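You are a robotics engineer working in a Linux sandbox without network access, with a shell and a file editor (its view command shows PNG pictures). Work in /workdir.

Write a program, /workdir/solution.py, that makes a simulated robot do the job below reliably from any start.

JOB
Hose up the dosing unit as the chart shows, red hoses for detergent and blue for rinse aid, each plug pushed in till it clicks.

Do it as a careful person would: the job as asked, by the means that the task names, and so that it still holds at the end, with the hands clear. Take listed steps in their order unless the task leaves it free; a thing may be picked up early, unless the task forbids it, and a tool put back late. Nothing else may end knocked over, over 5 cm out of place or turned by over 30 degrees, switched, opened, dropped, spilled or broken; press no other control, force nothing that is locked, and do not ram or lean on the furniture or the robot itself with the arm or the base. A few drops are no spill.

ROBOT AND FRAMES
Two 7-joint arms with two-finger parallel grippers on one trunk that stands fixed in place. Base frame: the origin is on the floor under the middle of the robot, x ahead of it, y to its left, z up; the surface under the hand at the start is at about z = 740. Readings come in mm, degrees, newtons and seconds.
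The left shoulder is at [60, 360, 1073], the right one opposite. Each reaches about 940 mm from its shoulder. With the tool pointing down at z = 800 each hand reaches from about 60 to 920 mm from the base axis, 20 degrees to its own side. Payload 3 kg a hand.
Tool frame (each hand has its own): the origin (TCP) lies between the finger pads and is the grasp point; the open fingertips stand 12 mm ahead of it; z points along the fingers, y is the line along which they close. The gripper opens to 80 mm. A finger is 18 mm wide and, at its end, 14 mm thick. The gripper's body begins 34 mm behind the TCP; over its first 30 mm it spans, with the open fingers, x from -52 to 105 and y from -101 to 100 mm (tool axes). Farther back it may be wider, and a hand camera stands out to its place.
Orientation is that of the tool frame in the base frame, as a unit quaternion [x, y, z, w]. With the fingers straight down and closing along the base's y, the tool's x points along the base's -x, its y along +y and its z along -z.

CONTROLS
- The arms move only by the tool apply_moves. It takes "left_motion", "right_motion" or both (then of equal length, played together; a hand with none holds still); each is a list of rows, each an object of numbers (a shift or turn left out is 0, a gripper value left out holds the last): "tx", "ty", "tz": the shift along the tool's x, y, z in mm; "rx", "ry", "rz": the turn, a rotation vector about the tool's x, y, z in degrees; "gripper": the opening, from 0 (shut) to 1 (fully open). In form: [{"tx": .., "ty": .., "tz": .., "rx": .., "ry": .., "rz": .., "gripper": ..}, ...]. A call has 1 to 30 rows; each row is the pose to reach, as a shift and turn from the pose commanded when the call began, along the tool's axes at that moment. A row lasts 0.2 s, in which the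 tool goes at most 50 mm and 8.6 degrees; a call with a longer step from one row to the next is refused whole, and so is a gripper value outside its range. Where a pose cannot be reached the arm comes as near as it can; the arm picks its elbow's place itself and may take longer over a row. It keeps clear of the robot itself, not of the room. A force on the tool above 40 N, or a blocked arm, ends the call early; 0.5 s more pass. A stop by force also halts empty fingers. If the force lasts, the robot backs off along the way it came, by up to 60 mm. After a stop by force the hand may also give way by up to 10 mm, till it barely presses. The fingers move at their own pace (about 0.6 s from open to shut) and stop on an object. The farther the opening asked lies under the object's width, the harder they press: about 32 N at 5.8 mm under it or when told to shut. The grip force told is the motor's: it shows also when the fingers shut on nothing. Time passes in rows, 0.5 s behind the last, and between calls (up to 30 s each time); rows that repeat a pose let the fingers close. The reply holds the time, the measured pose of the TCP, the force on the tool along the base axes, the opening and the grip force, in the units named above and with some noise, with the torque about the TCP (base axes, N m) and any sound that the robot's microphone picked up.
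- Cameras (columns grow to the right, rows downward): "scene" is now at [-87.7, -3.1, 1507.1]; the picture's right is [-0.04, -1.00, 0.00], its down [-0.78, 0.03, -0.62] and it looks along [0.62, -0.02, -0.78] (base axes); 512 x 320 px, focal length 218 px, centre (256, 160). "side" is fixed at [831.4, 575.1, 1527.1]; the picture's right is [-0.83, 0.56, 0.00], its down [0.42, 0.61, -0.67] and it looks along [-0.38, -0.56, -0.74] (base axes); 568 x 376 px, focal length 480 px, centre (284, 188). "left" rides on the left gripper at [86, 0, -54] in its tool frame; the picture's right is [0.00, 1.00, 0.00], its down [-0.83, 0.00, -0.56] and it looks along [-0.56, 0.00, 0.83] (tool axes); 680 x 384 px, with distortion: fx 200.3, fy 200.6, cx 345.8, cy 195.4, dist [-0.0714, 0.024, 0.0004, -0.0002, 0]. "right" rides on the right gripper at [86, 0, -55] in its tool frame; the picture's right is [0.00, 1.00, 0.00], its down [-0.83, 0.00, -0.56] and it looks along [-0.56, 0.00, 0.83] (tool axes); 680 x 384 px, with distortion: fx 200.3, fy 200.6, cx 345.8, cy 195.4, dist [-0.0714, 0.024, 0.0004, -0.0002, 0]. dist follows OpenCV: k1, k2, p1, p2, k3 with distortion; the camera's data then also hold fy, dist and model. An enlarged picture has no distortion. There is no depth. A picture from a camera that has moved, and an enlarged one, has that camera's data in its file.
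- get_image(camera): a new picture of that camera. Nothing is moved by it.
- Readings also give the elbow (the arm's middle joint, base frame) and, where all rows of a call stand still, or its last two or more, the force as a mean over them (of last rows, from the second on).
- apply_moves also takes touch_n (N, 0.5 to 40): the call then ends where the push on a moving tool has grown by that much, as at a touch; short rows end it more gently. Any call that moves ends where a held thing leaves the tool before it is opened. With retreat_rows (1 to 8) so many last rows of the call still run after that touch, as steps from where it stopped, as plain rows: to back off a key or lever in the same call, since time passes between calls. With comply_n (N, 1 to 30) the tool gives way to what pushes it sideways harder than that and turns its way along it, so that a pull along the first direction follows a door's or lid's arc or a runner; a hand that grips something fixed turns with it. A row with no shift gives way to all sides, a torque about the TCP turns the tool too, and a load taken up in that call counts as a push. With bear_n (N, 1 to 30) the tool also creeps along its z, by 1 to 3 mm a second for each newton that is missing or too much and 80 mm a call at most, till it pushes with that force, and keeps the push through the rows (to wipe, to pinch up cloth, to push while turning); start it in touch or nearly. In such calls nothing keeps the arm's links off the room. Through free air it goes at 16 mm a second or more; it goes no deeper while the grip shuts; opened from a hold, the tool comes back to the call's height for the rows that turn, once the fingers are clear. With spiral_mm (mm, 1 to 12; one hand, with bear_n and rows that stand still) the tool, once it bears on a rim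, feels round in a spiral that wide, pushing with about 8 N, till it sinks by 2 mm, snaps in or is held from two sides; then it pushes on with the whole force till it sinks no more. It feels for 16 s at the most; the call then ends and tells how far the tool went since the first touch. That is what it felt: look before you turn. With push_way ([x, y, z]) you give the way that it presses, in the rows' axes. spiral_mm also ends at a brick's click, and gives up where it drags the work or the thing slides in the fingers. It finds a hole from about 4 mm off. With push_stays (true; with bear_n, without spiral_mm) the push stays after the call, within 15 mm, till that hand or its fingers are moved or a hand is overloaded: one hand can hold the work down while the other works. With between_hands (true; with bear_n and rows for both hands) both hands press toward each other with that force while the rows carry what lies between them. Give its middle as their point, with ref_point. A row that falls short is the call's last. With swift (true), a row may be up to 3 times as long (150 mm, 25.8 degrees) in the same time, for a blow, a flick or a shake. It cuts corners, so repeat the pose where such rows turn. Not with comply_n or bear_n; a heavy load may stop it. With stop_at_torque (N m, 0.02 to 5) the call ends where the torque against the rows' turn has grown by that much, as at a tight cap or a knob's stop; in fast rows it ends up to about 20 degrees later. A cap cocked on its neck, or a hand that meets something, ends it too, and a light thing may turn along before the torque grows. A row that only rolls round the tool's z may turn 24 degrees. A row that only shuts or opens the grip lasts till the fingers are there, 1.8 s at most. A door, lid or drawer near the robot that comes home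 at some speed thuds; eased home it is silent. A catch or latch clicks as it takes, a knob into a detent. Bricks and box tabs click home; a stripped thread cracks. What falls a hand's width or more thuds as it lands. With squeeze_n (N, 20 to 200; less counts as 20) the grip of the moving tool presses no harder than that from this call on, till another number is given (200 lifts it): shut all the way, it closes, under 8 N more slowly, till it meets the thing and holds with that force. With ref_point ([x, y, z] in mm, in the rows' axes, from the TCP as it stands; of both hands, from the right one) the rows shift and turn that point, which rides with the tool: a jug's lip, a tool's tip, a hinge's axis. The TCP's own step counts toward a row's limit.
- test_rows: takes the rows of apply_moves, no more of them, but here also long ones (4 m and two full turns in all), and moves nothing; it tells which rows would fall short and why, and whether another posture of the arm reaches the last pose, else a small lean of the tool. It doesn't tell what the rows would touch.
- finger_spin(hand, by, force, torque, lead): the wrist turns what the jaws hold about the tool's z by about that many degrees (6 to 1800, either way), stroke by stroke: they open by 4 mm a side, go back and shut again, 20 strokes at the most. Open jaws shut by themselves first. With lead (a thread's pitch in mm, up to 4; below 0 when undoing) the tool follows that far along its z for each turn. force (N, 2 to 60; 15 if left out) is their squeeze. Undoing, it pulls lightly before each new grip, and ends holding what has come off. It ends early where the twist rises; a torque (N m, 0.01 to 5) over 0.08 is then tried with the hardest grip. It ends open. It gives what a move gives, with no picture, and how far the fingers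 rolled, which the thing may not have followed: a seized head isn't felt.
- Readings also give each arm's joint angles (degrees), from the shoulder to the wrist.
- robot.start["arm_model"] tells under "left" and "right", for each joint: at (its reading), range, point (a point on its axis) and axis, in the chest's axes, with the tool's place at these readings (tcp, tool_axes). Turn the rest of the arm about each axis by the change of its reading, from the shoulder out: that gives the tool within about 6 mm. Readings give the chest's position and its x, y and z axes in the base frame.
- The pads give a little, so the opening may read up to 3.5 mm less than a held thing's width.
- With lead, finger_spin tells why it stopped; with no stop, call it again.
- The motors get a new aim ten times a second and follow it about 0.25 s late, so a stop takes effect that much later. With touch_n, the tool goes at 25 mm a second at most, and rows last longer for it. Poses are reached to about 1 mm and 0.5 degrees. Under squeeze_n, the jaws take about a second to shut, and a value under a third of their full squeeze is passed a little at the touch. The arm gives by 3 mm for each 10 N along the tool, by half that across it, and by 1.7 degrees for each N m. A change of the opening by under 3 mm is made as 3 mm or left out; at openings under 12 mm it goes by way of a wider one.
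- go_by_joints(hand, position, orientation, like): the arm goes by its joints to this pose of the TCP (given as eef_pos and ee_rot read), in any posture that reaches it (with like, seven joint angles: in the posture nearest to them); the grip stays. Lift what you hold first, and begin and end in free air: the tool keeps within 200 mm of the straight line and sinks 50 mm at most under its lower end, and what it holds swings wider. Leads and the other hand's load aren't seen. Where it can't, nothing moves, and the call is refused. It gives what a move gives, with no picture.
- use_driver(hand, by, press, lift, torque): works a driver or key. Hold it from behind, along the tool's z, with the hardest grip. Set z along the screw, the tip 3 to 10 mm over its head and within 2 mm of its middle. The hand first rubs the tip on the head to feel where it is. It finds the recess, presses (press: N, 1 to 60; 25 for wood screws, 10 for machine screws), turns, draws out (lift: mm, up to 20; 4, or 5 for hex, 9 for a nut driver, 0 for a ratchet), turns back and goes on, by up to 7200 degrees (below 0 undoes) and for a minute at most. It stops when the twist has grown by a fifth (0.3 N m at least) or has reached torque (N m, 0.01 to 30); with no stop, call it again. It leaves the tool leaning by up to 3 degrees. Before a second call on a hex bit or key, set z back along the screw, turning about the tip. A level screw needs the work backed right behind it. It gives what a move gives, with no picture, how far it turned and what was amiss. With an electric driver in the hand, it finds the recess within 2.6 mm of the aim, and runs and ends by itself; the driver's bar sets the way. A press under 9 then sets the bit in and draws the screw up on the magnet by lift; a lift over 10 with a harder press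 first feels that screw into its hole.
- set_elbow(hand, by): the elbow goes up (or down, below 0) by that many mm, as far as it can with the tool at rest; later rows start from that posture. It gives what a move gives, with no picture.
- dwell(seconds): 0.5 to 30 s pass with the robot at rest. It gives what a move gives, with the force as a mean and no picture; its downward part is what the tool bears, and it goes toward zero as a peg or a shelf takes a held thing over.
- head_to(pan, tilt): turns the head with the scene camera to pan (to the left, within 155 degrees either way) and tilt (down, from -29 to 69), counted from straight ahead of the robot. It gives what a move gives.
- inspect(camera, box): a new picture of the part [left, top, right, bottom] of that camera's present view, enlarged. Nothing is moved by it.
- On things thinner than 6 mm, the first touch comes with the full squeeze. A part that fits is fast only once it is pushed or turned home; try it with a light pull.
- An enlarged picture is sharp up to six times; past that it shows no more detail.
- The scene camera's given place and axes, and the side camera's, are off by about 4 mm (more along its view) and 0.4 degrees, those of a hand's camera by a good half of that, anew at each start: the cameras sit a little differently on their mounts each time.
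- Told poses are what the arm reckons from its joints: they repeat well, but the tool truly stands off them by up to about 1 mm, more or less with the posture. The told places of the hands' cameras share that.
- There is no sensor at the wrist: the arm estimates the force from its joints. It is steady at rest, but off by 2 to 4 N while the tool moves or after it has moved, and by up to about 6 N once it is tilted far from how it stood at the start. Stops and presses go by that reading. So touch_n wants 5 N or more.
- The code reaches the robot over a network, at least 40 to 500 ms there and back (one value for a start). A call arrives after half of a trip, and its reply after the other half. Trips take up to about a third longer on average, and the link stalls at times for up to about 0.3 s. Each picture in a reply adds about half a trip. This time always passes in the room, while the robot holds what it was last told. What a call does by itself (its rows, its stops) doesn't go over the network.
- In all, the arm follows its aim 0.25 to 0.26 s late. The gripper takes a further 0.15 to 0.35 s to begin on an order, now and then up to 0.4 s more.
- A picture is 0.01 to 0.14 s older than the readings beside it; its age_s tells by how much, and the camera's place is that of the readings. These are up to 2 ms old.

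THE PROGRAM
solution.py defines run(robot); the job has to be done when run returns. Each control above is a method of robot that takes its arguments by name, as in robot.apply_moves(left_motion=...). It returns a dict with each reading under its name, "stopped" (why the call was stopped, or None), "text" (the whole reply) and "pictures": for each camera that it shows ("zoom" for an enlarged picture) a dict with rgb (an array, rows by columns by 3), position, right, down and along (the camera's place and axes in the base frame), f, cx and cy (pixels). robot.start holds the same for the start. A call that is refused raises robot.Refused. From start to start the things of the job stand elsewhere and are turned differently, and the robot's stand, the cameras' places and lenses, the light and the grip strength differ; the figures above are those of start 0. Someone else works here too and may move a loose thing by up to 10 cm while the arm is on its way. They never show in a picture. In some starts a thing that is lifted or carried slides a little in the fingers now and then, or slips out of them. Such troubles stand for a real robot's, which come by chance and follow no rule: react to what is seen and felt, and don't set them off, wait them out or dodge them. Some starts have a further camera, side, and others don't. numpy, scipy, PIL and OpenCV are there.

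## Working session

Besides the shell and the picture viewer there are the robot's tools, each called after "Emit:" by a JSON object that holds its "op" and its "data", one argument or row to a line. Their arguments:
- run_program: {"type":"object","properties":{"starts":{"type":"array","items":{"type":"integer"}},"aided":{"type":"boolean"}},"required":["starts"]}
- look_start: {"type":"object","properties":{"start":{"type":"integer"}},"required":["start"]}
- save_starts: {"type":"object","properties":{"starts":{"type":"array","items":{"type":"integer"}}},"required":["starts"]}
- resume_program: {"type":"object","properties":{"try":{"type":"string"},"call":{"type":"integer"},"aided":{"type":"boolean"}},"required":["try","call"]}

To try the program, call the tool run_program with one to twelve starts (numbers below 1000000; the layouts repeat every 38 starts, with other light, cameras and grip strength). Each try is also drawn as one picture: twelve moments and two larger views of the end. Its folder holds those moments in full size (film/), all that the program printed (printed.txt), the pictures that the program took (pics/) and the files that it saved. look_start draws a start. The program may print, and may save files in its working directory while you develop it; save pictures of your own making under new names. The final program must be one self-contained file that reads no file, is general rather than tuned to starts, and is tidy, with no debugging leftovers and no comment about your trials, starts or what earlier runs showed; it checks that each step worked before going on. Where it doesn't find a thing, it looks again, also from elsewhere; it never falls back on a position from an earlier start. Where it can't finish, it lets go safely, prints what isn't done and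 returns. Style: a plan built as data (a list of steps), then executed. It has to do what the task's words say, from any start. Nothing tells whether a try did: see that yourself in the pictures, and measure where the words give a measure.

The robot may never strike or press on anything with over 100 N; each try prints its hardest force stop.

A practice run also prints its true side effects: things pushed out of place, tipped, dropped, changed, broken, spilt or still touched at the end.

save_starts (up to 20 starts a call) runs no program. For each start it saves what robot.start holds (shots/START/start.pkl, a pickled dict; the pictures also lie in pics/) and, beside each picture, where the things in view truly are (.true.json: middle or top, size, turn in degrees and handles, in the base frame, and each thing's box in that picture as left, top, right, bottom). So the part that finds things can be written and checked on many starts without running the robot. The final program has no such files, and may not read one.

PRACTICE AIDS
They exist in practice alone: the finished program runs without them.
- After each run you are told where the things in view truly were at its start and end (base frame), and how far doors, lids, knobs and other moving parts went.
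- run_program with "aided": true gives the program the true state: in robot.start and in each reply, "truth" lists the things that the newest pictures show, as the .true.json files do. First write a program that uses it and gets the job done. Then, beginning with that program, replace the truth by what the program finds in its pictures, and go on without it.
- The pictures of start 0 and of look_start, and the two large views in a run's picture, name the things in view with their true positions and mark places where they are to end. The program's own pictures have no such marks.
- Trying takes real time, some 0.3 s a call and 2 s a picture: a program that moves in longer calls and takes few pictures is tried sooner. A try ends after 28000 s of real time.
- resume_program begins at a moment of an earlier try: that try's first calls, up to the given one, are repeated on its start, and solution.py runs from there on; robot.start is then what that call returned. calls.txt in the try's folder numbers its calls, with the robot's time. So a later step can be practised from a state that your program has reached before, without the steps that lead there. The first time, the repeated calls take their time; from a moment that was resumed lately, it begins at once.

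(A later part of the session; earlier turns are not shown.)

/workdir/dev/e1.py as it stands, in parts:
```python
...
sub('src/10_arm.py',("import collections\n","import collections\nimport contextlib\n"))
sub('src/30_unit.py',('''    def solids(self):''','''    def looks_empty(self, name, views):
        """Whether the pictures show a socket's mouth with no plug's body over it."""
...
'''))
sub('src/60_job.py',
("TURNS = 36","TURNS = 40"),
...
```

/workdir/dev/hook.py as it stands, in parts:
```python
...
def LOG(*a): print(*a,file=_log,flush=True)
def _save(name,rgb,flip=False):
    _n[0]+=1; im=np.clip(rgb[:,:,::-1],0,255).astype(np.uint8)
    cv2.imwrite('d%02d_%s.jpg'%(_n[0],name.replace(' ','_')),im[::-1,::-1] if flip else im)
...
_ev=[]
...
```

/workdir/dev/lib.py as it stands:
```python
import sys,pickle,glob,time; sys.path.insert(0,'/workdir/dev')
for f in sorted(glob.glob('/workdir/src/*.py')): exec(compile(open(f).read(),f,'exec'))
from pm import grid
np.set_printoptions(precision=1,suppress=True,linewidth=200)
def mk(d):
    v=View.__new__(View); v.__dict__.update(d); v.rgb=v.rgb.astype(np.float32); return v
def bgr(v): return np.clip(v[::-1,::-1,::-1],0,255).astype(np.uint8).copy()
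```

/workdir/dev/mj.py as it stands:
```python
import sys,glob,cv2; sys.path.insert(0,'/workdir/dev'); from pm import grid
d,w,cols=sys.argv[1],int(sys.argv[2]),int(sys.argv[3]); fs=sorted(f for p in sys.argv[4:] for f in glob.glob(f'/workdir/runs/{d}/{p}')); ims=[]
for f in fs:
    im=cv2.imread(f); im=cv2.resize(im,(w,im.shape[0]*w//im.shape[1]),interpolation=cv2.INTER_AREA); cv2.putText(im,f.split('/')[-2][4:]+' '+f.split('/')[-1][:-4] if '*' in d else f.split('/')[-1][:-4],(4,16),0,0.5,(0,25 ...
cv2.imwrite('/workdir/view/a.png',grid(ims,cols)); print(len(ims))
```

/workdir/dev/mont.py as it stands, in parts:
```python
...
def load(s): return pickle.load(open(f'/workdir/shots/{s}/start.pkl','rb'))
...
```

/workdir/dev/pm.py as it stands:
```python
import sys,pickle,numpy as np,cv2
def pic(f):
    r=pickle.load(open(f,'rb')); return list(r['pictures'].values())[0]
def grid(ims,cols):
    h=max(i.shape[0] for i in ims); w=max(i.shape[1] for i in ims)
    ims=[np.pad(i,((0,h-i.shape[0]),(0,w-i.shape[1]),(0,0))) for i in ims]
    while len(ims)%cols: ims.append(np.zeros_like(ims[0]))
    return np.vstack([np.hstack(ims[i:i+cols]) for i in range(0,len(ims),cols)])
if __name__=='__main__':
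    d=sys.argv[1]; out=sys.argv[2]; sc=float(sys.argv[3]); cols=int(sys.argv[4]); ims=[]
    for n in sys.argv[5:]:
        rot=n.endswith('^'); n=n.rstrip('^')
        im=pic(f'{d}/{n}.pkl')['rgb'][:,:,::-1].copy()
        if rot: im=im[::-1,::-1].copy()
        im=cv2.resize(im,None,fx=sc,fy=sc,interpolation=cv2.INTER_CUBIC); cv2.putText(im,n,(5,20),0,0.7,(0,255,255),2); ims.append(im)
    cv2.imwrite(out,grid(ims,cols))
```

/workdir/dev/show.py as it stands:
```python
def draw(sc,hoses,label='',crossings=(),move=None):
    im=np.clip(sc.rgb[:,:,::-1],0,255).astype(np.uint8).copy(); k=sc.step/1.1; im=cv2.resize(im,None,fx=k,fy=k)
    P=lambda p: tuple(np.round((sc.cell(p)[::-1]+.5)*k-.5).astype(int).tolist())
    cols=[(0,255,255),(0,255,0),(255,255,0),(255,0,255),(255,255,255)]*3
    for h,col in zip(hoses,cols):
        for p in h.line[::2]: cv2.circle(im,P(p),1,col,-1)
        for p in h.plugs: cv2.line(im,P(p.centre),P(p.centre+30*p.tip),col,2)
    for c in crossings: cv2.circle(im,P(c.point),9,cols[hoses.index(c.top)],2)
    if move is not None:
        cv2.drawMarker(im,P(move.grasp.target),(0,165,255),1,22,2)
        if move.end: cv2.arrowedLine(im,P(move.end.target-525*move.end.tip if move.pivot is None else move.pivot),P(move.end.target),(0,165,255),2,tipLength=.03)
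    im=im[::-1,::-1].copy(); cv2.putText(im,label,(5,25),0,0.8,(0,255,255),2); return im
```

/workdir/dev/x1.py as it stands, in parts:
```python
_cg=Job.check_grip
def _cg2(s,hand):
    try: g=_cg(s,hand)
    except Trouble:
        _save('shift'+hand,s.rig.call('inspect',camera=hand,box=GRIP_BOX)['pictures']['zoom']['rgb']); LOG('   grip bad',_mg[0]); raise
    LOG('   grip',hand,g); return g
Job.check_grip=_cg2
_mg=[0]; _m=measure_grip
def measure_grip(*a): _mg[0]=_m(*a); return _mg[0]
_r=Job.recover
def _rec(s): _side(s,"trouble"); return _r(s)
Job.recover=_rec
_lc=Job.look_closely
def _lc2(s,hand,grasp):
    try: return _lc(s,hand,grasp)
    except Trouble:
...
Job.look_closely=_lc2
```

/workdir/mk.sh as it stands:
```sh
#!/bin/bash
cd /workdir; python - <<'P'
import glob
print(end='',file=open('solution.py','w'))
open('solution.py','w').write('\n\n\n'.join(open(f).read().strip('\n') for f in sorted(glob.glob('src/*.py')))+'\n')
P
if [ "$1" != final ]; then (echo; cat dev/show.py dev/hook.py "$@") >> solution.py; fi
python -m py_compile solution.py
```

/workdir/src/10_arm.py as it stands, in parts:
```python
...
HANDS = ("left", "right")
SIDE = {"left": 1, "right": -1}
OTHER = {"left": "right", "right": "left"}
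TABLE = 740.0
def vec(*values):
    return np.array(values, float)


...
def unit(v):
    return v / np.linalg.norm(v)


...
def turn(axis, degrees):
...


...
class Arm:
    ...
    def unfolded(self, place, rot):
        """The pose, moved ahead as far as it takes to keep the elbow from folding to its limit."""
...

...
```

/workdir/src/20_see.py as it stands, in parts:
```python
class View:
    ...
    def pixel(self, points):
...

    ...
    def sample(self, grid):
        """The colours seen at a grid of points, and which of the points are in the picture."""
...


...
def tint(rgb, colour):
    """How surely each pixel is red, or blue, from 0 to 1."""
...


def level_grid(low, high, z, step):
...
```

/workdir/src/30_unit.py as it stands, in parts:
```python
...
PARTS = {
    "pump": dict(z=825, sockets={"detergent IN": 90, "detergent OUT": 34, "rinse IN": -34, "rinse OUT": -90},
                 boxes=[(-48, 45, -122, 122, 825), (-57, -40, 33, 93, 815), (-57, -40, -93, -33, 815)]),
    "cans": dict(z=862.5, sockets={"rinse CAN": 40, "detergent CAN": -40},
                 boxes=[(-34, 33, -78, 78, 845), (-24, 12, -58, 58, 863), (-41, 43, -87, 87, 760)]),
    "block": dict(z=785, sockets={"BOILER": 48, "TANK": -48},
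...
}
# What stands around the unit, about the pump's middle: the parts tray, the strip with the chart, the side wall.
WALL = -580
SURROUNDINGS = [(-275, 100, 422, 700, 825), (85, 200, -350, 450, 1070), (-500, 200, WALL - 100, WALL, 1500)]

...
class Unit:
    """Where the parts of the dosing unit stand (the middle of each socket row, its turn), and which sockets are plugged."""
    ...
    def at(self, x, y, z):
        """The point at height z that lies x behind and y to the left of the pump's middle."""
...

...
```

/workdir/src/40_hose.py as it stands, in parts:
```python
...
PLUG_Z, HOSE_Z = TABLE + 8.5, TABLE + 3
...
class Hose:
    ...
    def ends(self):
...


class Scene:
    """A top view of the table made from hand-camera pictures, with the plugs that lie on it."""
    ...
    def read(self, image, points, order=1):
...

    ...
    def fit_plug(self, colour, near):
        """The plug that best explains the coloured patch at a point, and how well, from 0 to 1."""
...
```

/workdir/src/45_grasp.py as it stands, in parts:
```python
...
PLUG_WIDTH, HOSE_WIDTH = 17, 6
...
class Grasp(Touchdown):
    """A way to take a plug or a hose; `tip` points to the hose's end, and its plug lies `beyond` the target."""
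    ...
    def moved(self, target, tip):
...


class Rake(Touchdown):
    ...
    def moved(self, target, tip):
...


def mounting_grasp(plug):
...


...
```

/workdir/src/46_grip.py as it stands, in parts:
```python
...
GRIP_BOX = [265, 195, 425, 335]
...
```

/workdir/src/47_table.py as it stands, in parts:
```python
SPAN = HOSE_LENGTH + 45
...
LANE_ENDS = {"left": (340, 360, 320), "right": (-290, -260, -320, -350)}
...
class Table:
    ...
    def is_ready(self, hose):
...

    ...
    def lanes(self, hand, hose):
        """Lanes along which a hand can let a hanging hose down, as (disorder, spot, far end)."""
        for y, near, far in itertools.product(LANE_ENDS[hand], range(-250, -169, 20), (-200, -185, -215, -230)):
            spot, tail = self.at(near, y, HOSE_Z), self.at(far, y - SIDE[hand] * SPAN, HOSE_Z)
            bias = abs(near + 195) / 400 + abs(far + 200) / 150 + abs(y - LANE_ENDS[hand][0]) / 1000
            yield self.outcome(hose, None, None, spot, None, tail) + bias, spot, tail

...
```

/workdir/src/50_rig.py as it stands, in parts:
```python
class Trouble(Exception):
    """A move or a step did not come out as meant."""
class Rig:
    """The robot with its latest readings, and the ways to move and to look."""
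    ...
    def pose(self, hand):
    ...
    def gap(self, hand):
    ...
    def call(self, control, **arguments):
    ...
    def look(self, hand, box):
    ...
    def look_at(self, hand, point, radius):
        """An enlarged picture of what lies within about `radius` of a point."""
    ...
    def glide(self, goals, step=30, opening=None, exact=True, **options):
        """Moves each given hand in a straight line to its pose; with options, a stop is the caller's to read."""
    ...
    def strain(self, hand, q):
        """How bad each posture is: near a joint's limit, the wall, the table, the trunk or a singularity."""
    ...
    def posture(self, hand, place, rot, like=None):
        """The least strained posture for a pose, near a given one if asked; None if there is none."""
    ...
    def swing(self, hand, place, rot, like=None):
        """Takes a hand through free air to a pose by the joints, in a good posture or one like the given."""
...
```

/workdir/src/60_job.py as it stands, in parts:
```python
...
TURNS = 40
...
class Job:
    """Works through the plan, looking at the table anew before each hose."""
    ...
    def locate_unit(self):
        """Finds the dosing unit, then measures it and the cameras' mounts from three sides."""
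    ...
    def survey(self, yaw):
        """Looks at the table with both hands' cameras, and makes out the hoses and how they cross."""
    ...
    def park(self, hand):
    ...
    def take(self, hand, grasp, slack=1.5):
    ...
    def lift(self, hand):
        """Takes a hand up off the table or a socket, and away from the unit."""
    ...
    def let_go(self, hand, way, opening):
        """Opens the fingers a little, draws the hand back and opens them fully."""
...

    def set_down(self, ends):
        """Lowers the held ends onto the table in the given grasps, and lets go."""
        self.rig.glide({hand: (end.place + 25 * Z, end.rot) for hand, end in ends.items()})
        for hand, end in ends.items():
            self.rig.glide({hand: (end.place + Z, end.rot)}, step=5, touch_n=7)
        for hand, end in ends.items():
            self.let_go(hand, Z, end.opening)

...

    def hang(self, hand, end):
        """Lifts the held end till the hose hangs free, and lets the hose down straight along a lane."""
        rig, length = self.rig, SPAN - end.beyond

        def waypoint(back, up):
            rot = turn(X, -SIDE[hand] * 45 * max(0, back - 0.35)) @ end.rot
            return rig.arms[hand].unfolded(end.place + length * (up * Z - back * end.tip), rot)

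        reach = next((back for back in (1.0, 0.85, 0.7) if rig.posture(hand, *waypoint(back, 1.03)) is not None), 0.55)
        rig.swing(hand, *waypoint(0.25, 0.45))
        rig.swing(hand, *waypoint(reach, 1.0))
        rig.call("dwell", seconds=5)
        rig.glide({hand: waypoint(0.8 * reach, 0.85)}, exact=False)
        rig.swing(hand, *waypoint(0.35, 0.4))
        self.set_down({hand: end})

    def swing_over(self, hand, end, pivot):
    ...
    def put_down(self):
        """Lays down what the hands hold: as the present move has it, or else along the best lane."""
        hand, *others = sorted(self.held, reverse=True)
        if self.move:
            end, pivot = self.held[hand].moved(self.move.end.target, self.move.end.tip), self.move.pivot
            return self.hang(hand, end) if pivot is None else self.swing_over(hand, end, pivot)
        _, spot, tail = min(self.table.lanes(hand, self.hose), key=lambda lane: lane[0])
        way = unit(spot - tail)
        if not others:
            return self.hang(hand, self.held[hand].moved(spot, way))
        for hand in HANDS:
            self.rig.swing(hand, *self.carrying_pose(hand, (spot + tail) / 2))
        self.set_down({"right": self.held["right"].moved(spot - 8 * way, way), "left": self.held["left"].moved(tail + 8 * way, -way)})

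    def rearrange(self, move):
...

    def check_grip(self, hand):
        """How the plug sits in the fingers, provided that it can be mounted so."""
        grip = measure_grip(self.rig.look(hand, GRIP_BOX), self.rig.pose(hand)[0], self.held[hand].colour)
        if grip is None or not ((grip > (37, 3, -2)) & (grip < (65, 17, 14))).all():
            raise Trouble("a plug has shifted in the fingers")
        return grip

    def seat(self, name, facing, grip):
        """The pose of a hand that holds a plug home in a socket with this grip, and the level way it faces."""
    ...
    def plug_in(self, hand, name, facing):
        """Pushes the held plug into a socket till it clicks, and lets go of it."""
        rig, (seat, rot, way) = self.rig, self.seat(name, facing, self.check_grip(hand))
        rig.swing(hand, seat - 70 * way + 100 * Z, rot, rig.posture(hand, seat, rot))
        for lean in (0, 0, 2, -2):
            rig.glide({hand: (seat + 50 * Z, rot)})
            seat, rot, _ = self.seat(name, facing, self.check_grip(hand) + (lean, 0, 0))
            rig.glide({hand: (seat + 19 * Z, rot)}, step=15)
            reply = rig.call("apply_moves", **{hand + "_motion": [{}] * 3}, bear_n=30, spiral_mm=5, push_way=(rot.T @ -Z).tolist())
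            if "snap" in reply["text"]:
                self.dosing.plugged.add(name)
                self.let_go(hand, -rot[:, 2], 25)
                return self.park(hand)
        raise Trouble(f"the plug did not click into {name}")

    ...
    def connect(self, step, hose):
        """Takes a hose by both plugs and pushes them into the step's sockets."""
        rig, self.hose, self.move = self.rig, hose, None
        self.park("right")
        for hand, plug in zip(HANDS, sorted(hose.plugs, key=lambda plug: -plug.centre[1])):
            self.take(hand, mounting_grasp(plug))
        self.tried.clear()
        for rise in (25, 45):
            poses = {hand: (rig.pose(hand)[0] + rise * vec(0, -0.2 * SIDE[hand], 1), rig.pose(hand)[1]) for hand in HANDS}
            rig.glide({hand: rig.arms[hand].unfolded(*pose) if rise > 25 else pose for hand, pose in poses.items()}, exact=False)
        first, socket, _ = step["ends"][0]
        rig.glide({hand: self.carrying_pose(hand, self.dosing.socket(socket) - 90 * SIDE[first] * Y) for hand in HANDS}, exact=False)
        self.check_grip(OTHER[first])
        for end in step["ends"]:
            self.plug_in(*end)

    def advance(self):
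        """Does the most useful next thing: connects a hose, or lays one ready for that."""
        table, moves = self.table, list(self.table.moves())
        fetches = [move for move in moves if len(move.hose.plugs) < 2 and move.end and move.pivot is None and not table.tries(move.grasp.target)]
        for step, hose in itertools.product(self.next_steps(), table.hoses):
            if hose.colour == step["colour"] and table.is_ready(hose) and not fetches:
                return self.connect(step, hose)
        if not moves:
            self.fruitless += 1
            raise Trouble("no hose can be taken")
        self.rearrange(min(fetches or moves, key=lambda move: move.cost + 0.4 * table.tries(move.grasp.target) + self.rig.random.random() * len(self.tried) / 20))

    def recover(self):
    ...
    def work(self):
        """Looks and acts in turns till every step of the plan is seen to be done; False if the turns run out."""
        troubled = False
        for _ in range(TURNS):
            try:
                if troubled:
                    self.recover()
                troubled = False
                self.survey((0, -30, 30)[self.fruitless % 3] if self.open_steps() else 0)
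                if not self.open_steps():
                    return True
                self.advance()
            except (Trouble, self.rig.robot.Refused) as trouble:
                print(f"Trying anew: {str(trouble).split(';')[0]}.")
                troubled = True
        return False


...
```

View /workdir/view/a.png

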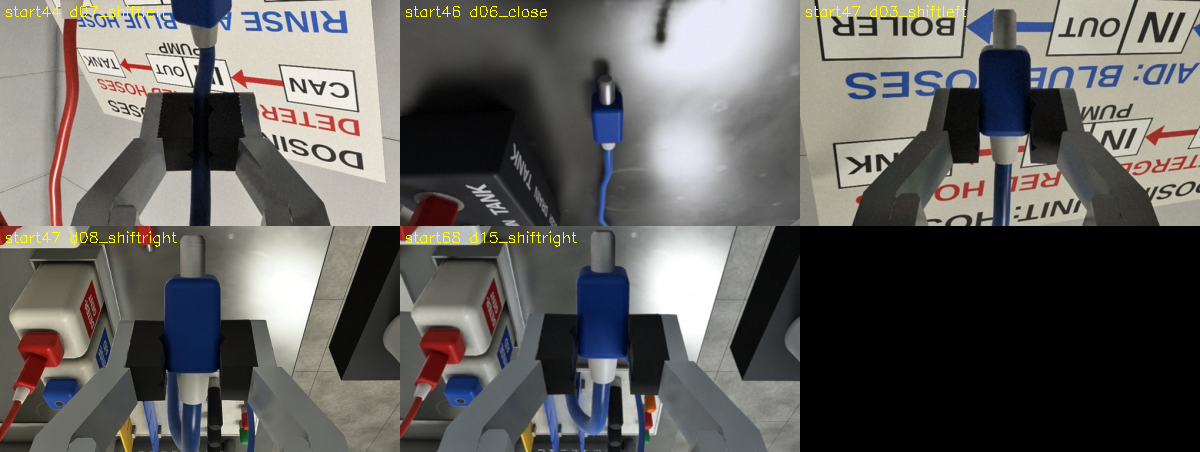

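```bash
cd /workdir && grep -A22 "grip bad" runs/018_start44/log.txt | sed -E 's/q\[[^]]*\] //g' | cut -c1-150 | tail -16; cat > dev/c2.py <<'E'
exec(open('dev/lib.py').read())
for f in sys.argv[1:]:
    v,po,t,tip,col=pickle.load(open(f,'rb')); v=mk(v); U=Unit(po); sc=Scene([v],U,t-60,t+60,0.7)
    print(t,tip,[(p.colour,p.centre,p.angle) for p in sc.plugs]); s,p=sc.fit_plug(col,t); print(s,p.centre,p.angle,v.place)
    cv2.imwrite('view/a.png',cv2.resize(np.hstack([bgr(sc.rgb),bgr(np.dstack([sc.tints[col]*255]*3))]),None,fx=2,fy=2))
E
python dev/c2.py runs/018_start46/c06.pkl; grep -B1 -A1 "^look_closely right" runs/018_start46/log.txt | grep -v "#" | cut -c1-150 | tail -12
```

```text
  #305 REFUSED go_by_joints it found no way there; nothing moved
  #306 REFUSED go_by_joints it found no way there; nothing moved
  #307 520s apply l [410.9 114.8 979.6] g4.5 F[3 8 0]  
  #308 522s go_by r [ 409.1 -228.4  980.2] g16.4 F[0 0 1]  
  #309 525s apply l [398.7 178.3 782.8] g4.5 F[ -2 -21   0] r [ 408.1 -293.9  781.9] g16.4 F[ 0 18  0]  
  #310 526s apply l [399.6 181.4 782.7] g4.5 F[ -1 -30   0] r [ 409.2 -297.7  782.2] g16.4 F[ 0 28  1]  
  #311 527s apply l [398.8 183.1 782.2] g4.5 F[  0 -37   0] r [ 408.3 -299.8  781.1] g16.4 F[ 0 33  0]  
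  #312 529s apply r [ 408.2 -301.3  758.7] g16.4 F[ 0 36  3] ['touch_n'] 
  #313 531s apply l [399.3 185.3 757.9] g4.5 F[ -1 -39   1] ['touch_n'] 
let_go right  29
  #314 533s apply r [ 407.7 -298.6  757.5] g29.4 F[ 0 -1  1]  stopped in row 1 (left hand): the force on the tool passed its limit at 42 N (the readin
  #315 534s apply r [ 407.8 -299.3  788.1] g29.4 F[ 0 -1  0]  
  #316 536s apply r [ 407.2 -297.7  857.1] g29.4 F[ 0 -2  1]  
  #317 538s apply r [ 407.3 -297.4  857.6] g80.1 F[ 0 -1  1]  
let_go left  29
  #318 540s apply l [396.8 203.3 755.1] g28.7 F[-2 -2  1]  
[ 562.  -359.   748.5] [-0. -1.  0.] [('blue', array([ 561.2, -353.9,  748.5]), np.float64(271.07688831181014))]
1.0 [ 561.2 -352.7  748.5] 271.1847761320196 [ 558.6 -460.7  849. ]
--
look_closely right (array([ 458.2, -323.2,  748.5]), array([ 0.1, -1. ,  0. ]), 17, (43, 0, 1, 10, 0, 0))
   corrected [-0.3  1.7  0. ] [ 0. -1.  0.]
--
look_closely right (array([ 562. , -359. ,  748.5]), array([-0., -1.,  0.]), 17, (-20, 0, 1, 0, 0, 0))
recover
--
look_closely right (array([ 562.1, -359.2,  748.5]), array([-0., -1.,  0.]), 17, (-20, 0, 1, 0, 0, 0))
   corrected [-1.1  5.   0. ] [ 0. -1.  0.]
--
look_closely right (array([ 458. , -325. ,  748.5]), array([ 0., -1.,  0.]), 17, (43, 0, 1, 10, 0, 0))
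   corrected [-0.5  2.   0. ] [ 0. -1.  0.]
```

```bash
cd /workdir && cat > dev/e2.py <<'E'
import sys; sys.path.insert(0,'dev'); from sub import sub
sub('src/30_unit.py',('''# What stands around the unit, about the pump's middle: the parts tray, the strip with the chart, the side wall.
WALL = -580
''','''# About the pump's middle: the table's front edge, and the parts tray, the strip with the chart and the side wall.
EDGE, WALL = -300, -580
'''))
sub('src/47_table.py',("(-200, -185, -215, -230)","(-200, -185, -215)"))
sub('src/60_job.py',
('''    def set_down(self, ends):
        """Lowers the held ends onto the table in the given grasps, and lets go."""
        self.rig.glide({hand: (end.place + 25 * Z, end.rot) for hand, end in ends.items()})
        for hand, end in ends.items():
            self.rig.glide({hand: (end.place + Z, end.rot)}, step=5, touch_n=7)
        for hand, end in ends.items():
''','''    def lower(self, ends):
        """Lowers the held ends onto the table in the given grasps."""
        self.rig.glide({hand: (end.place + 25 * Z, end.rot) for hand, end in ends.items()})
        for hand, end in ends.items():
            self.rig.glide({hand: (end.place + Z, end.rot)}, step=5, touch_n=7)

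    def set_down(self, ends):
        self.lower(ends)
        for hand, end in ends.items():
'''),
('''    def hang(self, hand, end):''','''    def overhangs(self, hand, colour):
        """Whether the free hand sees a hose of this colour across the table's edge, where none was at the last survey."""
        strip = level_grid(self.dosing.at(EDGE - 15, -450, 0), self.dosing.at(EDGE + 3, 400, 0), HOSE_Z, 2)
        rgb, inside = self.rig.look_at(hand, self.dosing.at(EDGE, 50 * SIDE[hand], TABLE), 250).sample(strip)
        before = self.table.scene.read(self.table.scene.tints[colour], strip).max(0) > 0.5
        now = (tint(rgb, colour) * inside > 0.5).sum(0)
        return now[~ndimage.binary_dilation(before, iterations=8)].sum() > 8

    def hang(self, hand, end):'''),
('''        def waypoint(back, up):
            rot = turn(X, -SIDE[hand] * 45 * max(0, back - 0.35)) @ end.rot
            return rig.arms[hand].unfolded(end.place + length * (up * Z - back * end.tip), rot)
''','''        def waypoint(back, up, margin=0):
            place = np.maximum(end.place + length * (up * Z - back * end.tip), (self.dosing.at(EDGE + margin, 0, 0)[0], -np.inf, 0))
            return rig.arms[hand].unfolded(place, turn(X, -SIDE[hand] * 45 * max(0, back - 0.35)) @ end.rot)
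'''),
('''        rig.swing(hand, *waypoint(0.25, 0.45))
        rig.swing(hand, *waypoint(reach, 1.0))
        rig.call("dwell", seconds=5)
        rig.glide({hand: waypoint(0.8 * reach, 0.85)}, exact=False)
        rig.swing(hand, *waypoint(0.35, 0.4))
        self.set_down({hand: end})
''','''        for margin in (85 if reach == 1 else 115, 140, 170):
            rig.swing(hand, *waypoint(0.25, 0.45))
            rig.swing(hand, *waypoint(reach, 1.0, margin))
            rig.call("dwell", seconds=5)
            rig.glide({hand: waypoint(0.8 * reach, 0.85, margin)}, exact=False)
            rig.swing(hand, *waypoint(0.35, 0.4, margin / 2))
            self.lower({hand: end})
            if not self.overhangs(OTHER[hand], end.colour):
                break
            self.lift(hand)
        self.let_go(hand, Z, end.opening)
'''),
('''        self.set_down({"right": self.held["right"].moved(spot - 8 * way, way), "left": self.held["left"].moved(tail + 8 * way, -way)})
''','''        # A plug that has slid out of the fingers leaves less hose between the hands.
        slack = (8 + sum(45 for hand in HANDS if self.rig.gap(hand) < PLUG_WIDTH - 3.5)) * way
        self.set_down({"right": self.held["right"].moved(spot - slack, way), "left": self.held["left"].moved(tail + slack, -way)})
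'''),
('''    def check_grip(self, hand):
        """How the plug sits in the fingers, provided that it can be mounted so."""
        grip = measure_grip(self.rig.look(hand, GRIP_BOX), self.rig.pose(hand)[0], self.held[hand].colour)
        if grip is None or not ((grip > (37, 3, -2)) & (grip < (65, 17, 14))).all():''','''    def check_grip(self, hand, name):
        """How the plug sits in the fingers, provided that it can go into a socket so with the hand above the table."""
        grip = measure_grip(self.rig.look(hand, GRIP_BOX), self.rig.pose(hand)[0], self.held[hand].colour)
        flattest = 37 if name in PARTS["block"]["sockets"] else 32
        if grip is None or not ((grip > (flattest, 3, -2)) & (grip < (65, 17, 14))).all():'''),
("self.seat(name, facing, self.check_grip(hand))","self.seat(name, facing, self.check_grip(hand, name))"),
("self.check_grip(hand) + (lean, 0, 0)","self.check_grip(hand, name) + (lean, 0, 0)"),
('''        self.check_grip(OTHER[first])
''','''        self.check_grip(*step["ends"][1][:2])
'''),
('''            if hose.colour == step["colour"] and table.is_ready(hose) and not fetches:
                return self.connect(step, hose)
        if not moves:
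            self.fruitless += 1
            raise Trouble("no hose can be taken")
''','''            if hose.colour == step["colour"] and table.is_ready(hose) and not fetches:
                self.fruitless = 0
                return self.connect(step, hose)
        self.fruitless = 0 if moves else self.fruitless + 1
        if not moves:
            return print("No hose can be taken as seen from here.")
'''),
('''        for _ in range(TURNS):
            try:
''','''        for _ in range(TURNS):
            if self.fruitless == 6:
                break
            try:
'''),
("False if the turns run out","False if that does not come about"),
)
sub('dev/x1.py',("def _cg2(s,hand):","def _cg2(s,hand,name):"),("_cg(s,hand)","_cg(s,hand,name)"))
E
python dev/e2.py; cat >> dev/x1.py <<'E'
_oh=Job.overhangs
def _oh2(s,hand,colour):
    la=s.rig.look_at; keep=[]
    s.rig.look_at=lambda *a:(keep.append(la(*a)),keep[0])[1]
    try: r=_oh(s,hand,colour)
    finally: del s.rig.look_at
    v=keep[0]; im=v.rgb.copy()
    for x in (EDGE-15,EDGE+3): cv2.polylines(im,[v.pixel(np.array([s.dosing.at(x,y,HOSE_Z) for y in(-450,400)])).astype(np.int32)],False,(0,255,0))
    _save('edge%d'%r,im); LOG('   overhangs',r)
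    if r: _ev.append('o')
    return r
Job.overhangs=_oh2
E
cat > dev/x3.py <<'E'

def run(robot):
    job=Job(robot); job.locate_unit(); _J=None
    import types
    for hand,slant in(('right',0),('left',0),('left',43),('right',43)):
        job.survey(0); T=job.table
        hoses=[h for h in T.hoses if len(h.plugs)==2 and not any(c.under is h for c in T.crossings)]
        hose=min(hoses,key=lambda h:h.line[:,0].mean()); plug=max(hose.plugs,key=lambda p:SIDE[hand]*p.centre[1])
        job.hose,job.move=hose,None; job.park(OTHER[hand])
        g=Grasp(plug.colour,plug.centre,plug.tip,17,slant,behind=10*(slant>0)); job.take(hand,g); job.lift(hand)
        _,spot,tail=min(T.lanes(hand,hose),key=lambda l:l[0])
        # a first lay that is aimed at the edge
        end=job.held[hand].moved(spot,unit(spot-job.dosing.at(-330,tail[1]-job.dosing.at(0,0,0)[1],HOSE_Z))); rig=job.rig
        wp=lambda b,u:(end.place+SPAN*(u*Z-b*end.tip),turn(X,-SIDE[hand]*45*max(0,b-.35))@end.rot)
        r=1 if slant==0 else .55
        try:
            rig.swing(hand,*rig.arms[hand].unfolded(*wp(.25,.45))); rig.swing(hand,*wp(r,1)); rig.call('dwell',seconds=3); rig.glide({hand:wp(.8*r,.85)},exact=False); rig.swing(hand,*wp(.35,.4)); job.lower({hand:end})
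            print(hand,slant,job.overhangs(OTHER[hand],end.colour)); job.lift(hand)
        except Trouble as t: print(t)
        job.put_down()
    job.survey(0); print(''.join(_ev))
E
./mk.sh dev/x1.py dev/x3.py
```

```text
(no output)
```

Emit:
{"op": "run_program", "data": {
  "starts": [46,42]
}}

```text
start 46: the program ran to its end; ended at 374 s after 205 calls; force stops 0; side effects: none; picture: runs/019_start46/film.png
truly, at the start (base frame, mm): red hose middle [400.0, -29.0, 744.0]; red hose plug middle [407.0, 234.0, 748.0], turned -63.0 degrees; red hose plug middle [393.0, -293.0, 748.0], turned -81.0 degrees; blue hose middle [458.0, -178.0, 744.0]; blue hose plug middle [443.0, 85.0, 748.0], turned -59.0 degrees; blue hose plug middle [472.0, -441.0, 748.0], turned -76.0 degrees; red hose middle [586.0, -186.0, 744.0]; red hose plug middle [568.0, 77.0, 748.0], turned -80.0 degrees; red hose plug middle [613.0, -449.0, 748.0], turned -75.0 degrees; blue hose middle [559.0, -98.0, 744.0]; blue hose plug middle [557.0, 166.0, 748.0], turned -59.0 degrees; blue hose plug middle [561.0, -361.0, 748.0], turned -71.0 degrees; blanking plug middle [658.0, -285.0, 798.0], turned 90.0 degrees; stacking post middle [478.0, 430.0, 785.0], turned 90.0 degrees; hose chart middle [833.0, -110.0, 903.0], turned -82.0 degrees; stacking post middle [478.0, 488.0, 785.0], turned 90.0 degrees
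truly, at the end (base frame, mm): red hose middle [533.0, -67.0, 749.0]; red hose plug middle [406.0, 59.0, 749.0], turned 129.0 degrees; red hose plug middle [479.0, -292.0, 749.0], turned -6.0 degrees; blue hose middle [413.0, -151.0, 744.0]; blue hose plug middle [354.0, 106.0, 748.0], turned -119.0 degrees; blue hose plug middle [471.0, -408.0, 748.0], turned -59.0 degrees; red hose middle [586.0, -186.0, 744.0]; red hose plug middle [568.0, 77.0, 748.0], turned -71.0 degrees; red hose plug middle [613.0, -449.0, 748.0], turned -71.0 degrees; blue hose middle [559.0, -98.0, 744.0]; blue hose plug middle [557.0, 166.0, 748.0], turned -31.0 degrees; blue hose plug middle [561.0, -361.0, 748.0], turned -60.0 degrees; blanking plug middle [658.0, -285.0, 798.0], turned 90.0 degrees; hose chart middle [833.0, -110.0, 903.0], turned -82.0 degrees; stacking post middle [478.0, 430.0, 785.0], turned 90.0 degrees
right 0 True
left 0 True
left 43 True
right 43 False
ooo

start 42: the program crashed; ended at 142 s after 88 calls; force stops 0; side effects: none; picture: runs/019_start42/film.png
truly, at the start (base frame, mm): red hose middle [491.0, -19.0, 745.0]; red hose plug middle [538.0, 240.0, 748.0], turned 19.0 degrees; red hose plug middle [425.0, -273.0, 749.0], turned 71.0 degrees; blue hose middle [438.0, -98.0, 744.0]; blue hose plug middle [423.0, 162.0, 748.0], turned 6.0 degrees; blue hose plug middle [464.0, -357.0, 748.0], turned 103.0 degrees; red hose middle [563.0, -189.0, 744.0]; red hose plug middle [582.0, 74.0, 748.0], turned -66.0 degrees; red hose plug middle [544.0, -452.0, 748.0], turned -83.0 degrees; blue hose middle [502.0, -85.0, 746.0]; blue hose plug middle [487.0, 178.0, 748.0], turned 81.0 degrees; blue hose plug middle [508.0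, -349.0, 748.0], turned 15.0 degrees; blanking plug middle [658.0, -335.0, 798.0], turned 90.0 degrees; hose chart middle [860.0, -17.0, 903.0], turned -107.0 degrees; stacking post middle [478.0, 380.0, 785.0], turned 90.0 degrees
truly, at the end (base frame, mm): red hose middle [491.0, -20.0, 745.0]; red hose plug middle [538.0, 240.0, 748.0], turned -46.0 degrees; red hose plug middle [425.0, -274.0, 749.0], turned 72.0 degrees; blue hose middle [437.0, -98.0, 744.0]; blue hose plug middle [423.0, 163.0, 748.0], turned 12.0 degrees; blue hose plug middle [464.0, -358.0, 748.0], turned -93.0 degrees; red hose middle [563.0, -189.0, 744.0]; red hose plug middle [582.0, 74.0, 748.0], turned -68.0 degrees; red hose plug middle [544.0, -452.0, 748.0], turned -82.0 degrees; blue hose middle [460.0, -186.0, 749.0]; blue hose plug middle [426.0, 65.0, 751.0], turned 34.0 degrees; blue hose plug middle [398.0, -436.0, 750.0], turned 73.0 degrees; stacking post middle [478.0, 380.0, 785.0], turned 90.0 degrees; orange marker peg middle [420.0, 409.0, 767.0], turned 90.0 degrees; blanking plug middle [658.0, -335.0, 798.0], turned 90.0 degrees; stacking post middle [478.0, 438.0, 785.0], turned 90.0 degrees
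right 0 True
Traceback (most recent call last):
  File "solution.py", line 1348, in run
    g=Grasp(plug.colour,plug.centre,plug.tip,17,slant,behind=10*(slant>0)); job.take(hand,g); job.lift(hand)
                                                                            ~~~~~~~~^^^^^^^^
  File "solution.py", line 1278, in g
    r=f(s,*a,**k)
  File "solution.py", line 989, in take
    grasp = self.come_down(hand, grasp)
  File "solution.py", line 986, in come_down
    raise Trouble("a finger came down on something")
<run_path>.Trouble: a finger came down on something
```

```bash
cd /workdir && python dev/mj.py '019_start46' 480 3 'd*edge*' 'd*top*'
```

```text
13
```

View /workdir/view/a.png

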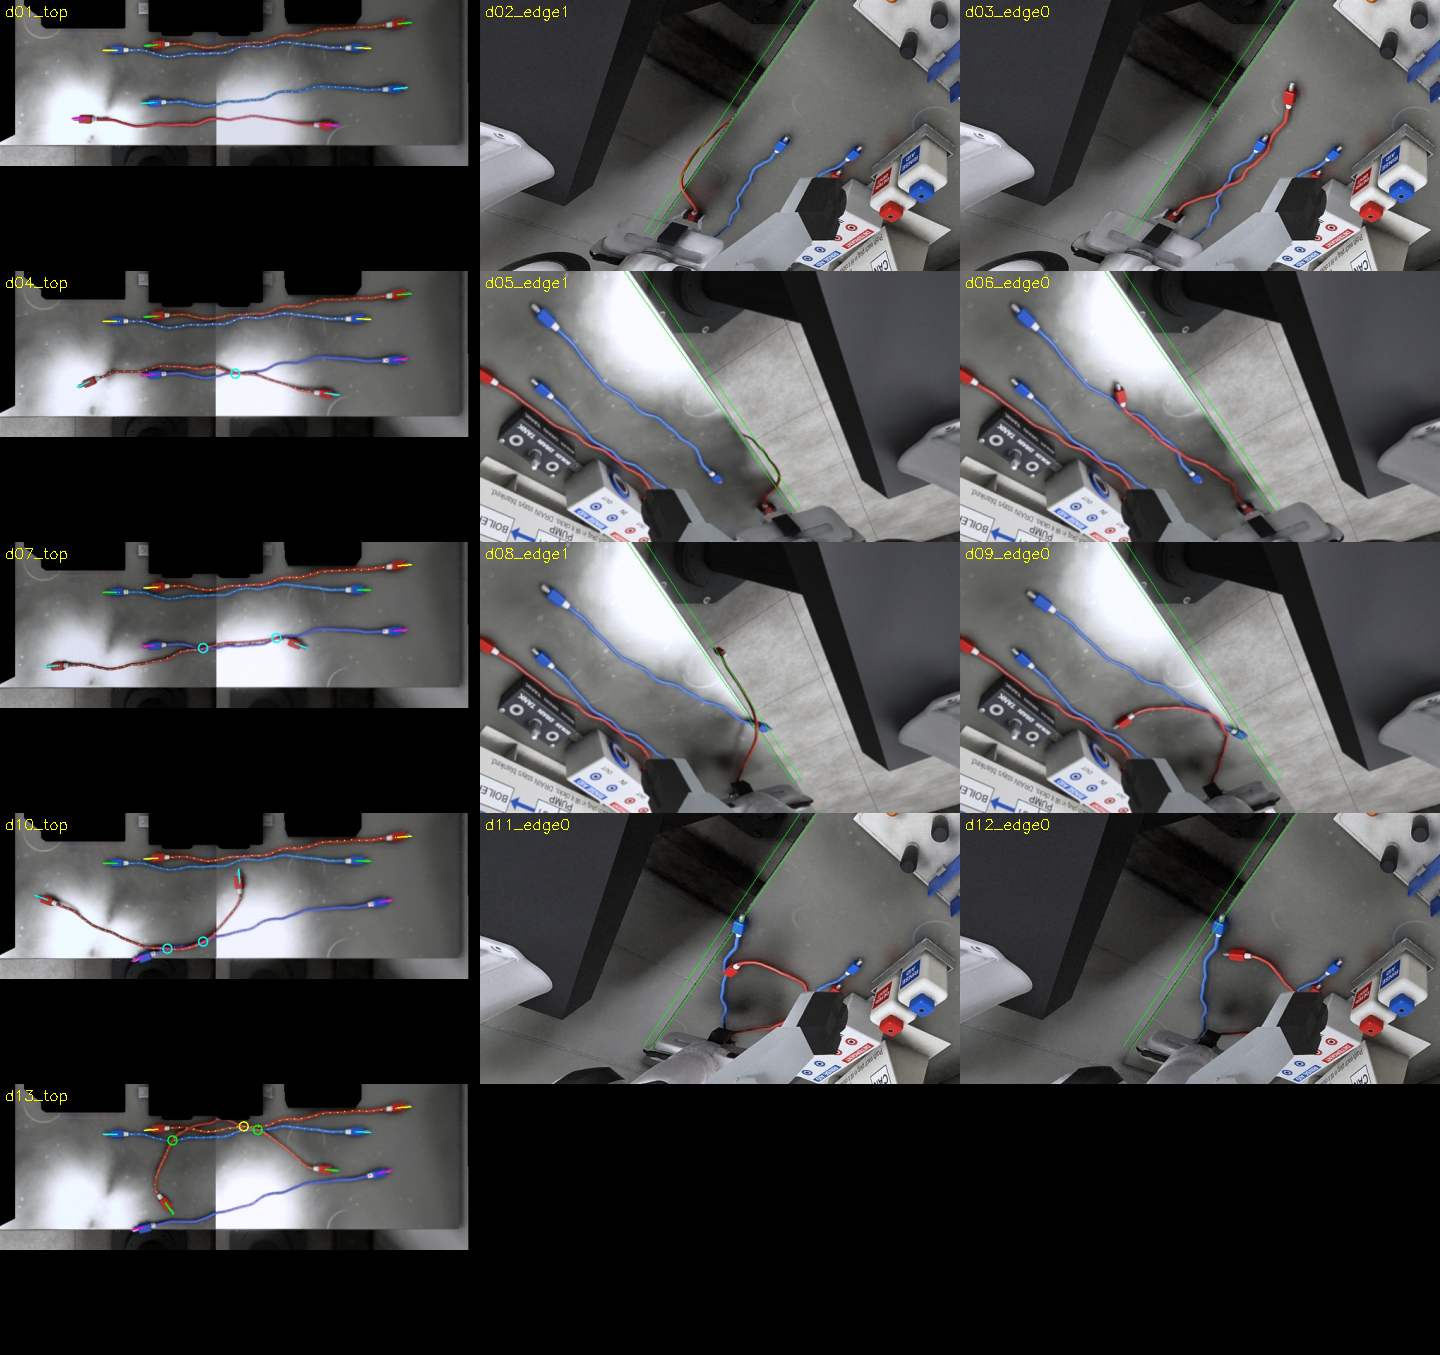

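```bash
cd /workdir && cat > dev/k7.py <<'E'
exec(open('dev/lib.py').read())
class R:
    start=pickle.load(open('shots/0/start.pkl','rb')); Refused=KeyError
rig=Rig(R)
for px,py in((548,20),(648,20),(548,-80),(648,-80)):
  rig.wall=py-580
  for hand in HANDS:
    out=[]
    for slant,facing in((0,1),(20,1),(43,1),(-20,1),(0,-1),(20,-1),(40,-1)):
      y=LANE_ENDS[hand][-1 if hand=='left' else 1]; end=Grasp('red',vec(px-200,py+y,748.5),SIDE[hand]*Y,17,slant,0,facing,behind=10*(slant==43)); r=[]
      for lean in(0,15,29,45,60,75):
        q=rig.posture(hand,*rig.arms[hand].unfolded(end.place+SPAN*(1.03*Z-end.tip),turn(X,-SIDE[hand]*lean)@end.rot))
        if q is not None and rig.strain(hand,q[None])[0]<4: break
      out.append('%d/%d:%d'%(slant,facing,lean))
    print(px,py,hand,*out)
E
python dev/k7.py
```

```text
548 20 left 0/1:0 20/1:15 43/1:45 -20/1:0 0/-1:0 20/-1:15 40/-1:45
548 20 right 0/1:15 20/1:45 43/1:60 -20/1:0 0/-1:15 20/-1:45 40/-1:60
648 20 left 0/1:15 20/1:29 43/1:60 -20/1:0 0/-1:15 20/-1:29 40/-1:45
648 20 right 0/1:29 20/1:45 43/1:75 -20/1:15 0/-1:29 20/-1:45 40/-1:75
548 -80 left 0/1:15 20/1:45 43/1:60 -20/1:0 0/-1:15 20/-1:45 40/-1:60
548 -80 right 0/1:0 20/1:15 43/1:45 -20/1:0 0/-1:0 20/-1:15 40/-1:45
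648 -80 left 0/1:29 20/1:45 43/1:75 -20/1:15 0/-1:29 20/-1:60 40/-1:75
648 -80 right 0/1:15 20/1:29 43/1:60 -20/1:0 0/-1:29 20/-1:29 40/-1:60
```

```bash
cd /workdir && python - <<'E'
import sys; sys.path.insert(0,'dev'); from sub import sub
s=open('src/60_job.py').read(); i=s.index('        def waypoint(back, up, margin=0):'); j=s.index('            self.lower({hand: end})')
s=s[:i]+'''        def waypoint(back, up, lean=0, margin=0):
            place = np.maximum(end.place + length * (up * Z - back * end.tip), (self.dosing.at(EDGE + margin, 0, 0)[0], -np.inf, 0))
            return rig.arms[hand].unfolded(place, turn(X, -SIDE[hand] * lean) @ end.rot)

        lean = next((lean for lean in (30, 45, 60) if rig.posture(hand, *waypoint(1.0, 1.03, lean)) is not None), 75)
        for margin in (85, 130, 160):
            rig.swing(hand, *waypoint(0.25, 0.45))
            rig.swing(hand, *waypoint(1.0, 1.0, lean, margin))
            rig.call("dwell", seconds=5)
            rig.glide({hand: waypoint(0.8, 0.85, 0.7 * lean, margin)}, exact=False)
            rig.swing(hand, *waypoint(0.35, 0.4, 0, margin / 2))
'''+s[j:]
open('src/60_job.py','w').write(s)
E
cat > dev/x3.py <<'E'

def run(robot):
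    job=Job(robot); job.locate_unit()
    for hand,slant in(('left',43),('right',43)):
      try:
        job.survey(0); T=job.table
        hoses=[h for h in T.hoses if len(h.plugs)==2 and not any(c.under is h for c in T.crossings)]
        hose=min(hoses,key=lambda h:h.line[:,0].mean()); plug=max(hose.plugs,key=lambda p:SIDE[hand]*p.centre[1])
        job.hose,job.move=hose,None; job.park(OTHER[hand])
        job.take(hand,mounting_grasp(plug)); job.lift(hand); print(job.check_grip(hand,'TANK'))
        job.put_down()
      except Trouble as t: print(t)
    job.work(); print(''.join(_ev))
E
./mk.sh dev/x1.py dev/x3.py
```

```text
(no output)
```

Emit:
{"op": "run_program", "data": {
  "starts": [46,41,38]
}}

```text
start 46: the program ran to its end; ended at 731 s after 411 calls; force stops 0; side effects: none; picture: runs/020_start46/film.png
truly, at the start (base frame, mm): red hose middle [400.0, -29.0, 744.0]; red hose plug middle [407.0, 234.0, 748.0], turned -63.0 degrees; red hose plug middle [393.0, -293.0, 748.0], turned -81.0 degrees; blue hose middle [458.0, -178.0, 744.0]; blue hose plug middle [443.0, 85.0, 748.0], turned -59.0 degrees; blue hose plug middle [472.0, -441.0, 748.0], turned -76.0 degrees; red hose middle [586.0, -186.0, 744.0]; red hose plug middle [568.0, 77.0, 748.0], turned -80.0 degrees; red hose plug middle [613.0, -449.0, 748.0], turned -75.0 degrees; blue hose middle [559.0, -98.0, 744.0]; blue hose plug middle [557.0, 166.0, 748.0], turned -59.0 degrees; blue hose plug middle [561.0, -361.0, 748.0], turned -71.0 degrees; blanking plug middle [658.0, -285.0, 798.0], turned 90.0 degrees; stacking post middle [478.0, 430.0, 785.0], turned 90.0 degrees; hose chart middle [833.0, -110.0, 903.0], turned -82.0 degrees; stacking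 post middle [478.0, 488.0, 785.0], turned 90.0 degrees
truly, at the end (base frame, mm): red hose middle [721.0, 82.0, 934.0]; red hose plug middle [650.0, 195.0, 875.0], turned 145.0 degrees; red hose plug middle [648.0, 60.0, 838.0], turned -10.0 degrees; blue hose middle [720.0, -200.0, 923.0]; blue hose plug middle [648.0, -120.0, 838.0], turned -175.0 degrees; blue hose plug middle [658.0, -237.0, 798.0], turned 26.0 degrees; red hose middle [692.0, -175.0, 918.0]; red hose plug middle [648.0, 4.0, 838.0], turned -175.0 degrees; red hose plug middle [658.0, -333.0, 798.0], turned 35.0 degrees; blue hose middle [659.0, 95.0, 960.0]; blue hose plug middle [650.0, 275.0, 875.0], turned 52.0 degrees; blue hose plug middle [649.0, -64.0, 838.0], turned -10.0 degrees; blanking plug middle [658.0, -285.0, 798.0], turned 90.0 degrees; hose chart middle [833.0, -110.0, 903.0], turned -82.0 degrees; stacking post middle [478.0, 430.0, 785.0], turned 90.0 degrees
[42.7 10.1  7.9]
a finger came down on something
S01H3H2

start 41: the program ran to its end; ended at 800 s after 454 calls; force stops 0; side effects: none; picture: runs/020_start41/film.png
truly, at the start (base frame, mm): red hose middle [296.0, 122.0, 744.0]; red hose plug middle [312.0, 385.0, 748.0], turned -65.0 degrees; red hose plug middle [280.0, -141.0, 748.0], turned -83.0 degrees; blue hose middle [368.0, -53.0, 744.0]; blue hose plug middle [345.0, 209.0, 748.0], turned -57.0 degrees; blue hose plug middle [391.0, -316.0, 748.0], turned -74.0 degrees; red hose middle [432.0, -29.0, 744.0]; red hose plug middle [433.0, 235.0, 748.0], turned -62.0 degrees; red hose plug middle [431.0, -292.0, 748.0], turned -79.0 degrees; blue hose middle [479.0, -44.0, 744.0]; blue hose plug middle [469.0, 219.0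, 748.0], turned -60.0 degrees; blue hose plug middle [489.0, -307.0, 748.0], turned -77.0 degrees; blanking plug middle [558.0, -235.0, 798.0], turned 90.0 degrees; hose chart middle [775.0, 85.0, 903.0], turned -79.0 degrees
truly, at the end (base frame, mm): red hose middle [592.0, 128.0, 958.0]; red hose plug middle [550.0, 245.0, 875.0], turned 55.0 degrees; red hose plug middle [548.0, 110.0, 838.0], turned -10.0 degrees; blue hose middle [618.0, -150.0, 924.0]; blue hose plug middle [548.0, -70.0, 838.0], turned -175.0 degrees; blue hose plug middle [558.0, -187.0, 798.0], turned 25.0 degrees; red hose middle [589.0, -125.0, 917.0]; red hose plug middle [548.0, 54.0, 838.0], turned 95.0 degrees; red hose plug middle [558.0, -283.0, 798.0], turned 35.0 degrees; blue hose middle [557.0, 139.0, 963.0]; blue hose plug middle [550.0, 325.0, 875.0], turned 142.0 degrees; blue hose plug middle [548.0, -14.0, 838.0], turned -9.0 degrees; blanking plug middle [558.0, -235.0, 798.0], turned 90.0 degrees; hose chart middle [775.0, 85.0, 903.0], turned -79.0 degrees; stacking post middle [378.0, 480.0, 785.0], turned 90.0 degrees
[43.4  7.7  6.9]
[42.5 10.   7.7]
Trying anew: a plug has shifted in the fingers.
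01!1H3RH2

start 38: the program ran to its end; ended at 1103 s after 767 calls; force stops 0; side effects: none; picture: runs/020_start38/film.png
truly, at the start (base frame, mm): red hose middle [409.0, 113.0, 744.0]; red hose plug middle [397.0, 377.0, 748.0], turned -74.0 degrees; red hose plug middle [423.0, -151.0, 748.0], turned -95.0 degrees; blue hose middle [440.0, -25.0, 744.0]; blue hose plug middle [451.0, 239.0, 748.0], turned 14.0 degrees; blue hose plug middle [419.0, -287.0, 748.0], turned 49.0 degrees; red hose middle [525.0, -100.0, 746.0]; red hose plug middle [538.0, 162.0, 749.0], turned 83.0 degrees; red hose plug middle [516.0, -361.0, 748.0], turned -9.0 degrees; blue hose middle [519.0, 47.0, 746.0]; blue hose plug middle [554.0, 307.0, 748.0], turned 157.0 degrees; blue hose plug middle [481.0, -212.0, 748.0], turned 30.0 degrees; blanking plug middle [658.0, -235.0, 798.0], turned 90.0 degrees; hose chart middle [846.0, 19.0, 903.0], turned -105.0 degrees; stacking post middle [478.0, 480.0, 785.0], turned 90.0 degrees; orange marker peg middle [420.0, 509.0, 767.0], turned 90.0 degrees
truly, at the end (base frame, mm): red hose middle [716.0, 136.0, 950.0]; red hose plug middle [650.0, 245.0, 875.0], turned 145.0 degrees; red hose plug middle [648.0, 110.0, 838.0], turned -10.0 degrees; blue hose middle [698.0, -156.0, 939.0]; blue hose plug middle [648.0, -70.0, 838.0], turned -175.0 degrees; blue hose plug middle [658.0, -187.0, 798.0], turned 25.0 degrees; red hose middle [672.0, -127.0, 926.0]; red hose plug middle [648.0, 54.0, 838.0], turned -175.0 degrees; red hose plug middle [658.0, -283.0, 798.0], turned 36.0 degrees; blue hose middle [671.0, 146.0, 956.0]; blue hose plug middle [650.0, 325.0, 875.0], turned 52.0 degrees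; blue hose plug middle [649.0, -14.0, 838.0], turned -9.0 degrees; blanking plug middle [658.0, -235.0, 798.0], turned 90.0 degrees; hose chart middle [846.0, 19.0, 903.0], turned -105.0 degrees; stacking post middle [478.0, 480.0, 785.0], turned 90.0 degrees
[44.6 10.   8. ]
a finger came down on something
10SSSSSSSSRSSSSSH2S3
```

```bash
cd /workdir && python dev/mj.py '020_start38' 400 4 'd*top*'; cp view/a.png view/b.png; python dev/mj.py '020_start4?' 400 4 'd0[1-5]*top*'; python - <<'E'
import cv2,numpy as np
a,b=cv2.imread('/workdir/view/a.png'),cv2.imread('/workdir/view/b.png'); cv2.imwrite('/workdir/view/a.png',np.vstack([a,b]))
E
grep -h "^   grip [lr]" runs/020_*/log.txt | sed 's/.*\[ *//' | awk '{printf "%d\n",$1+0.5}' | sort -n | uniq -c | tr '\n' ';' | tr -s ' '; grep -h "grip bad" runs/020_*/log.txt
```

```text
23
7
 3 42; 29 43; 10 44; 8 45; 3 48; 3 49; 1 51; 3 52; 2 53; 1 55; 1 61; 1 62;   grip bad [22.4  8.7 14.3]
```

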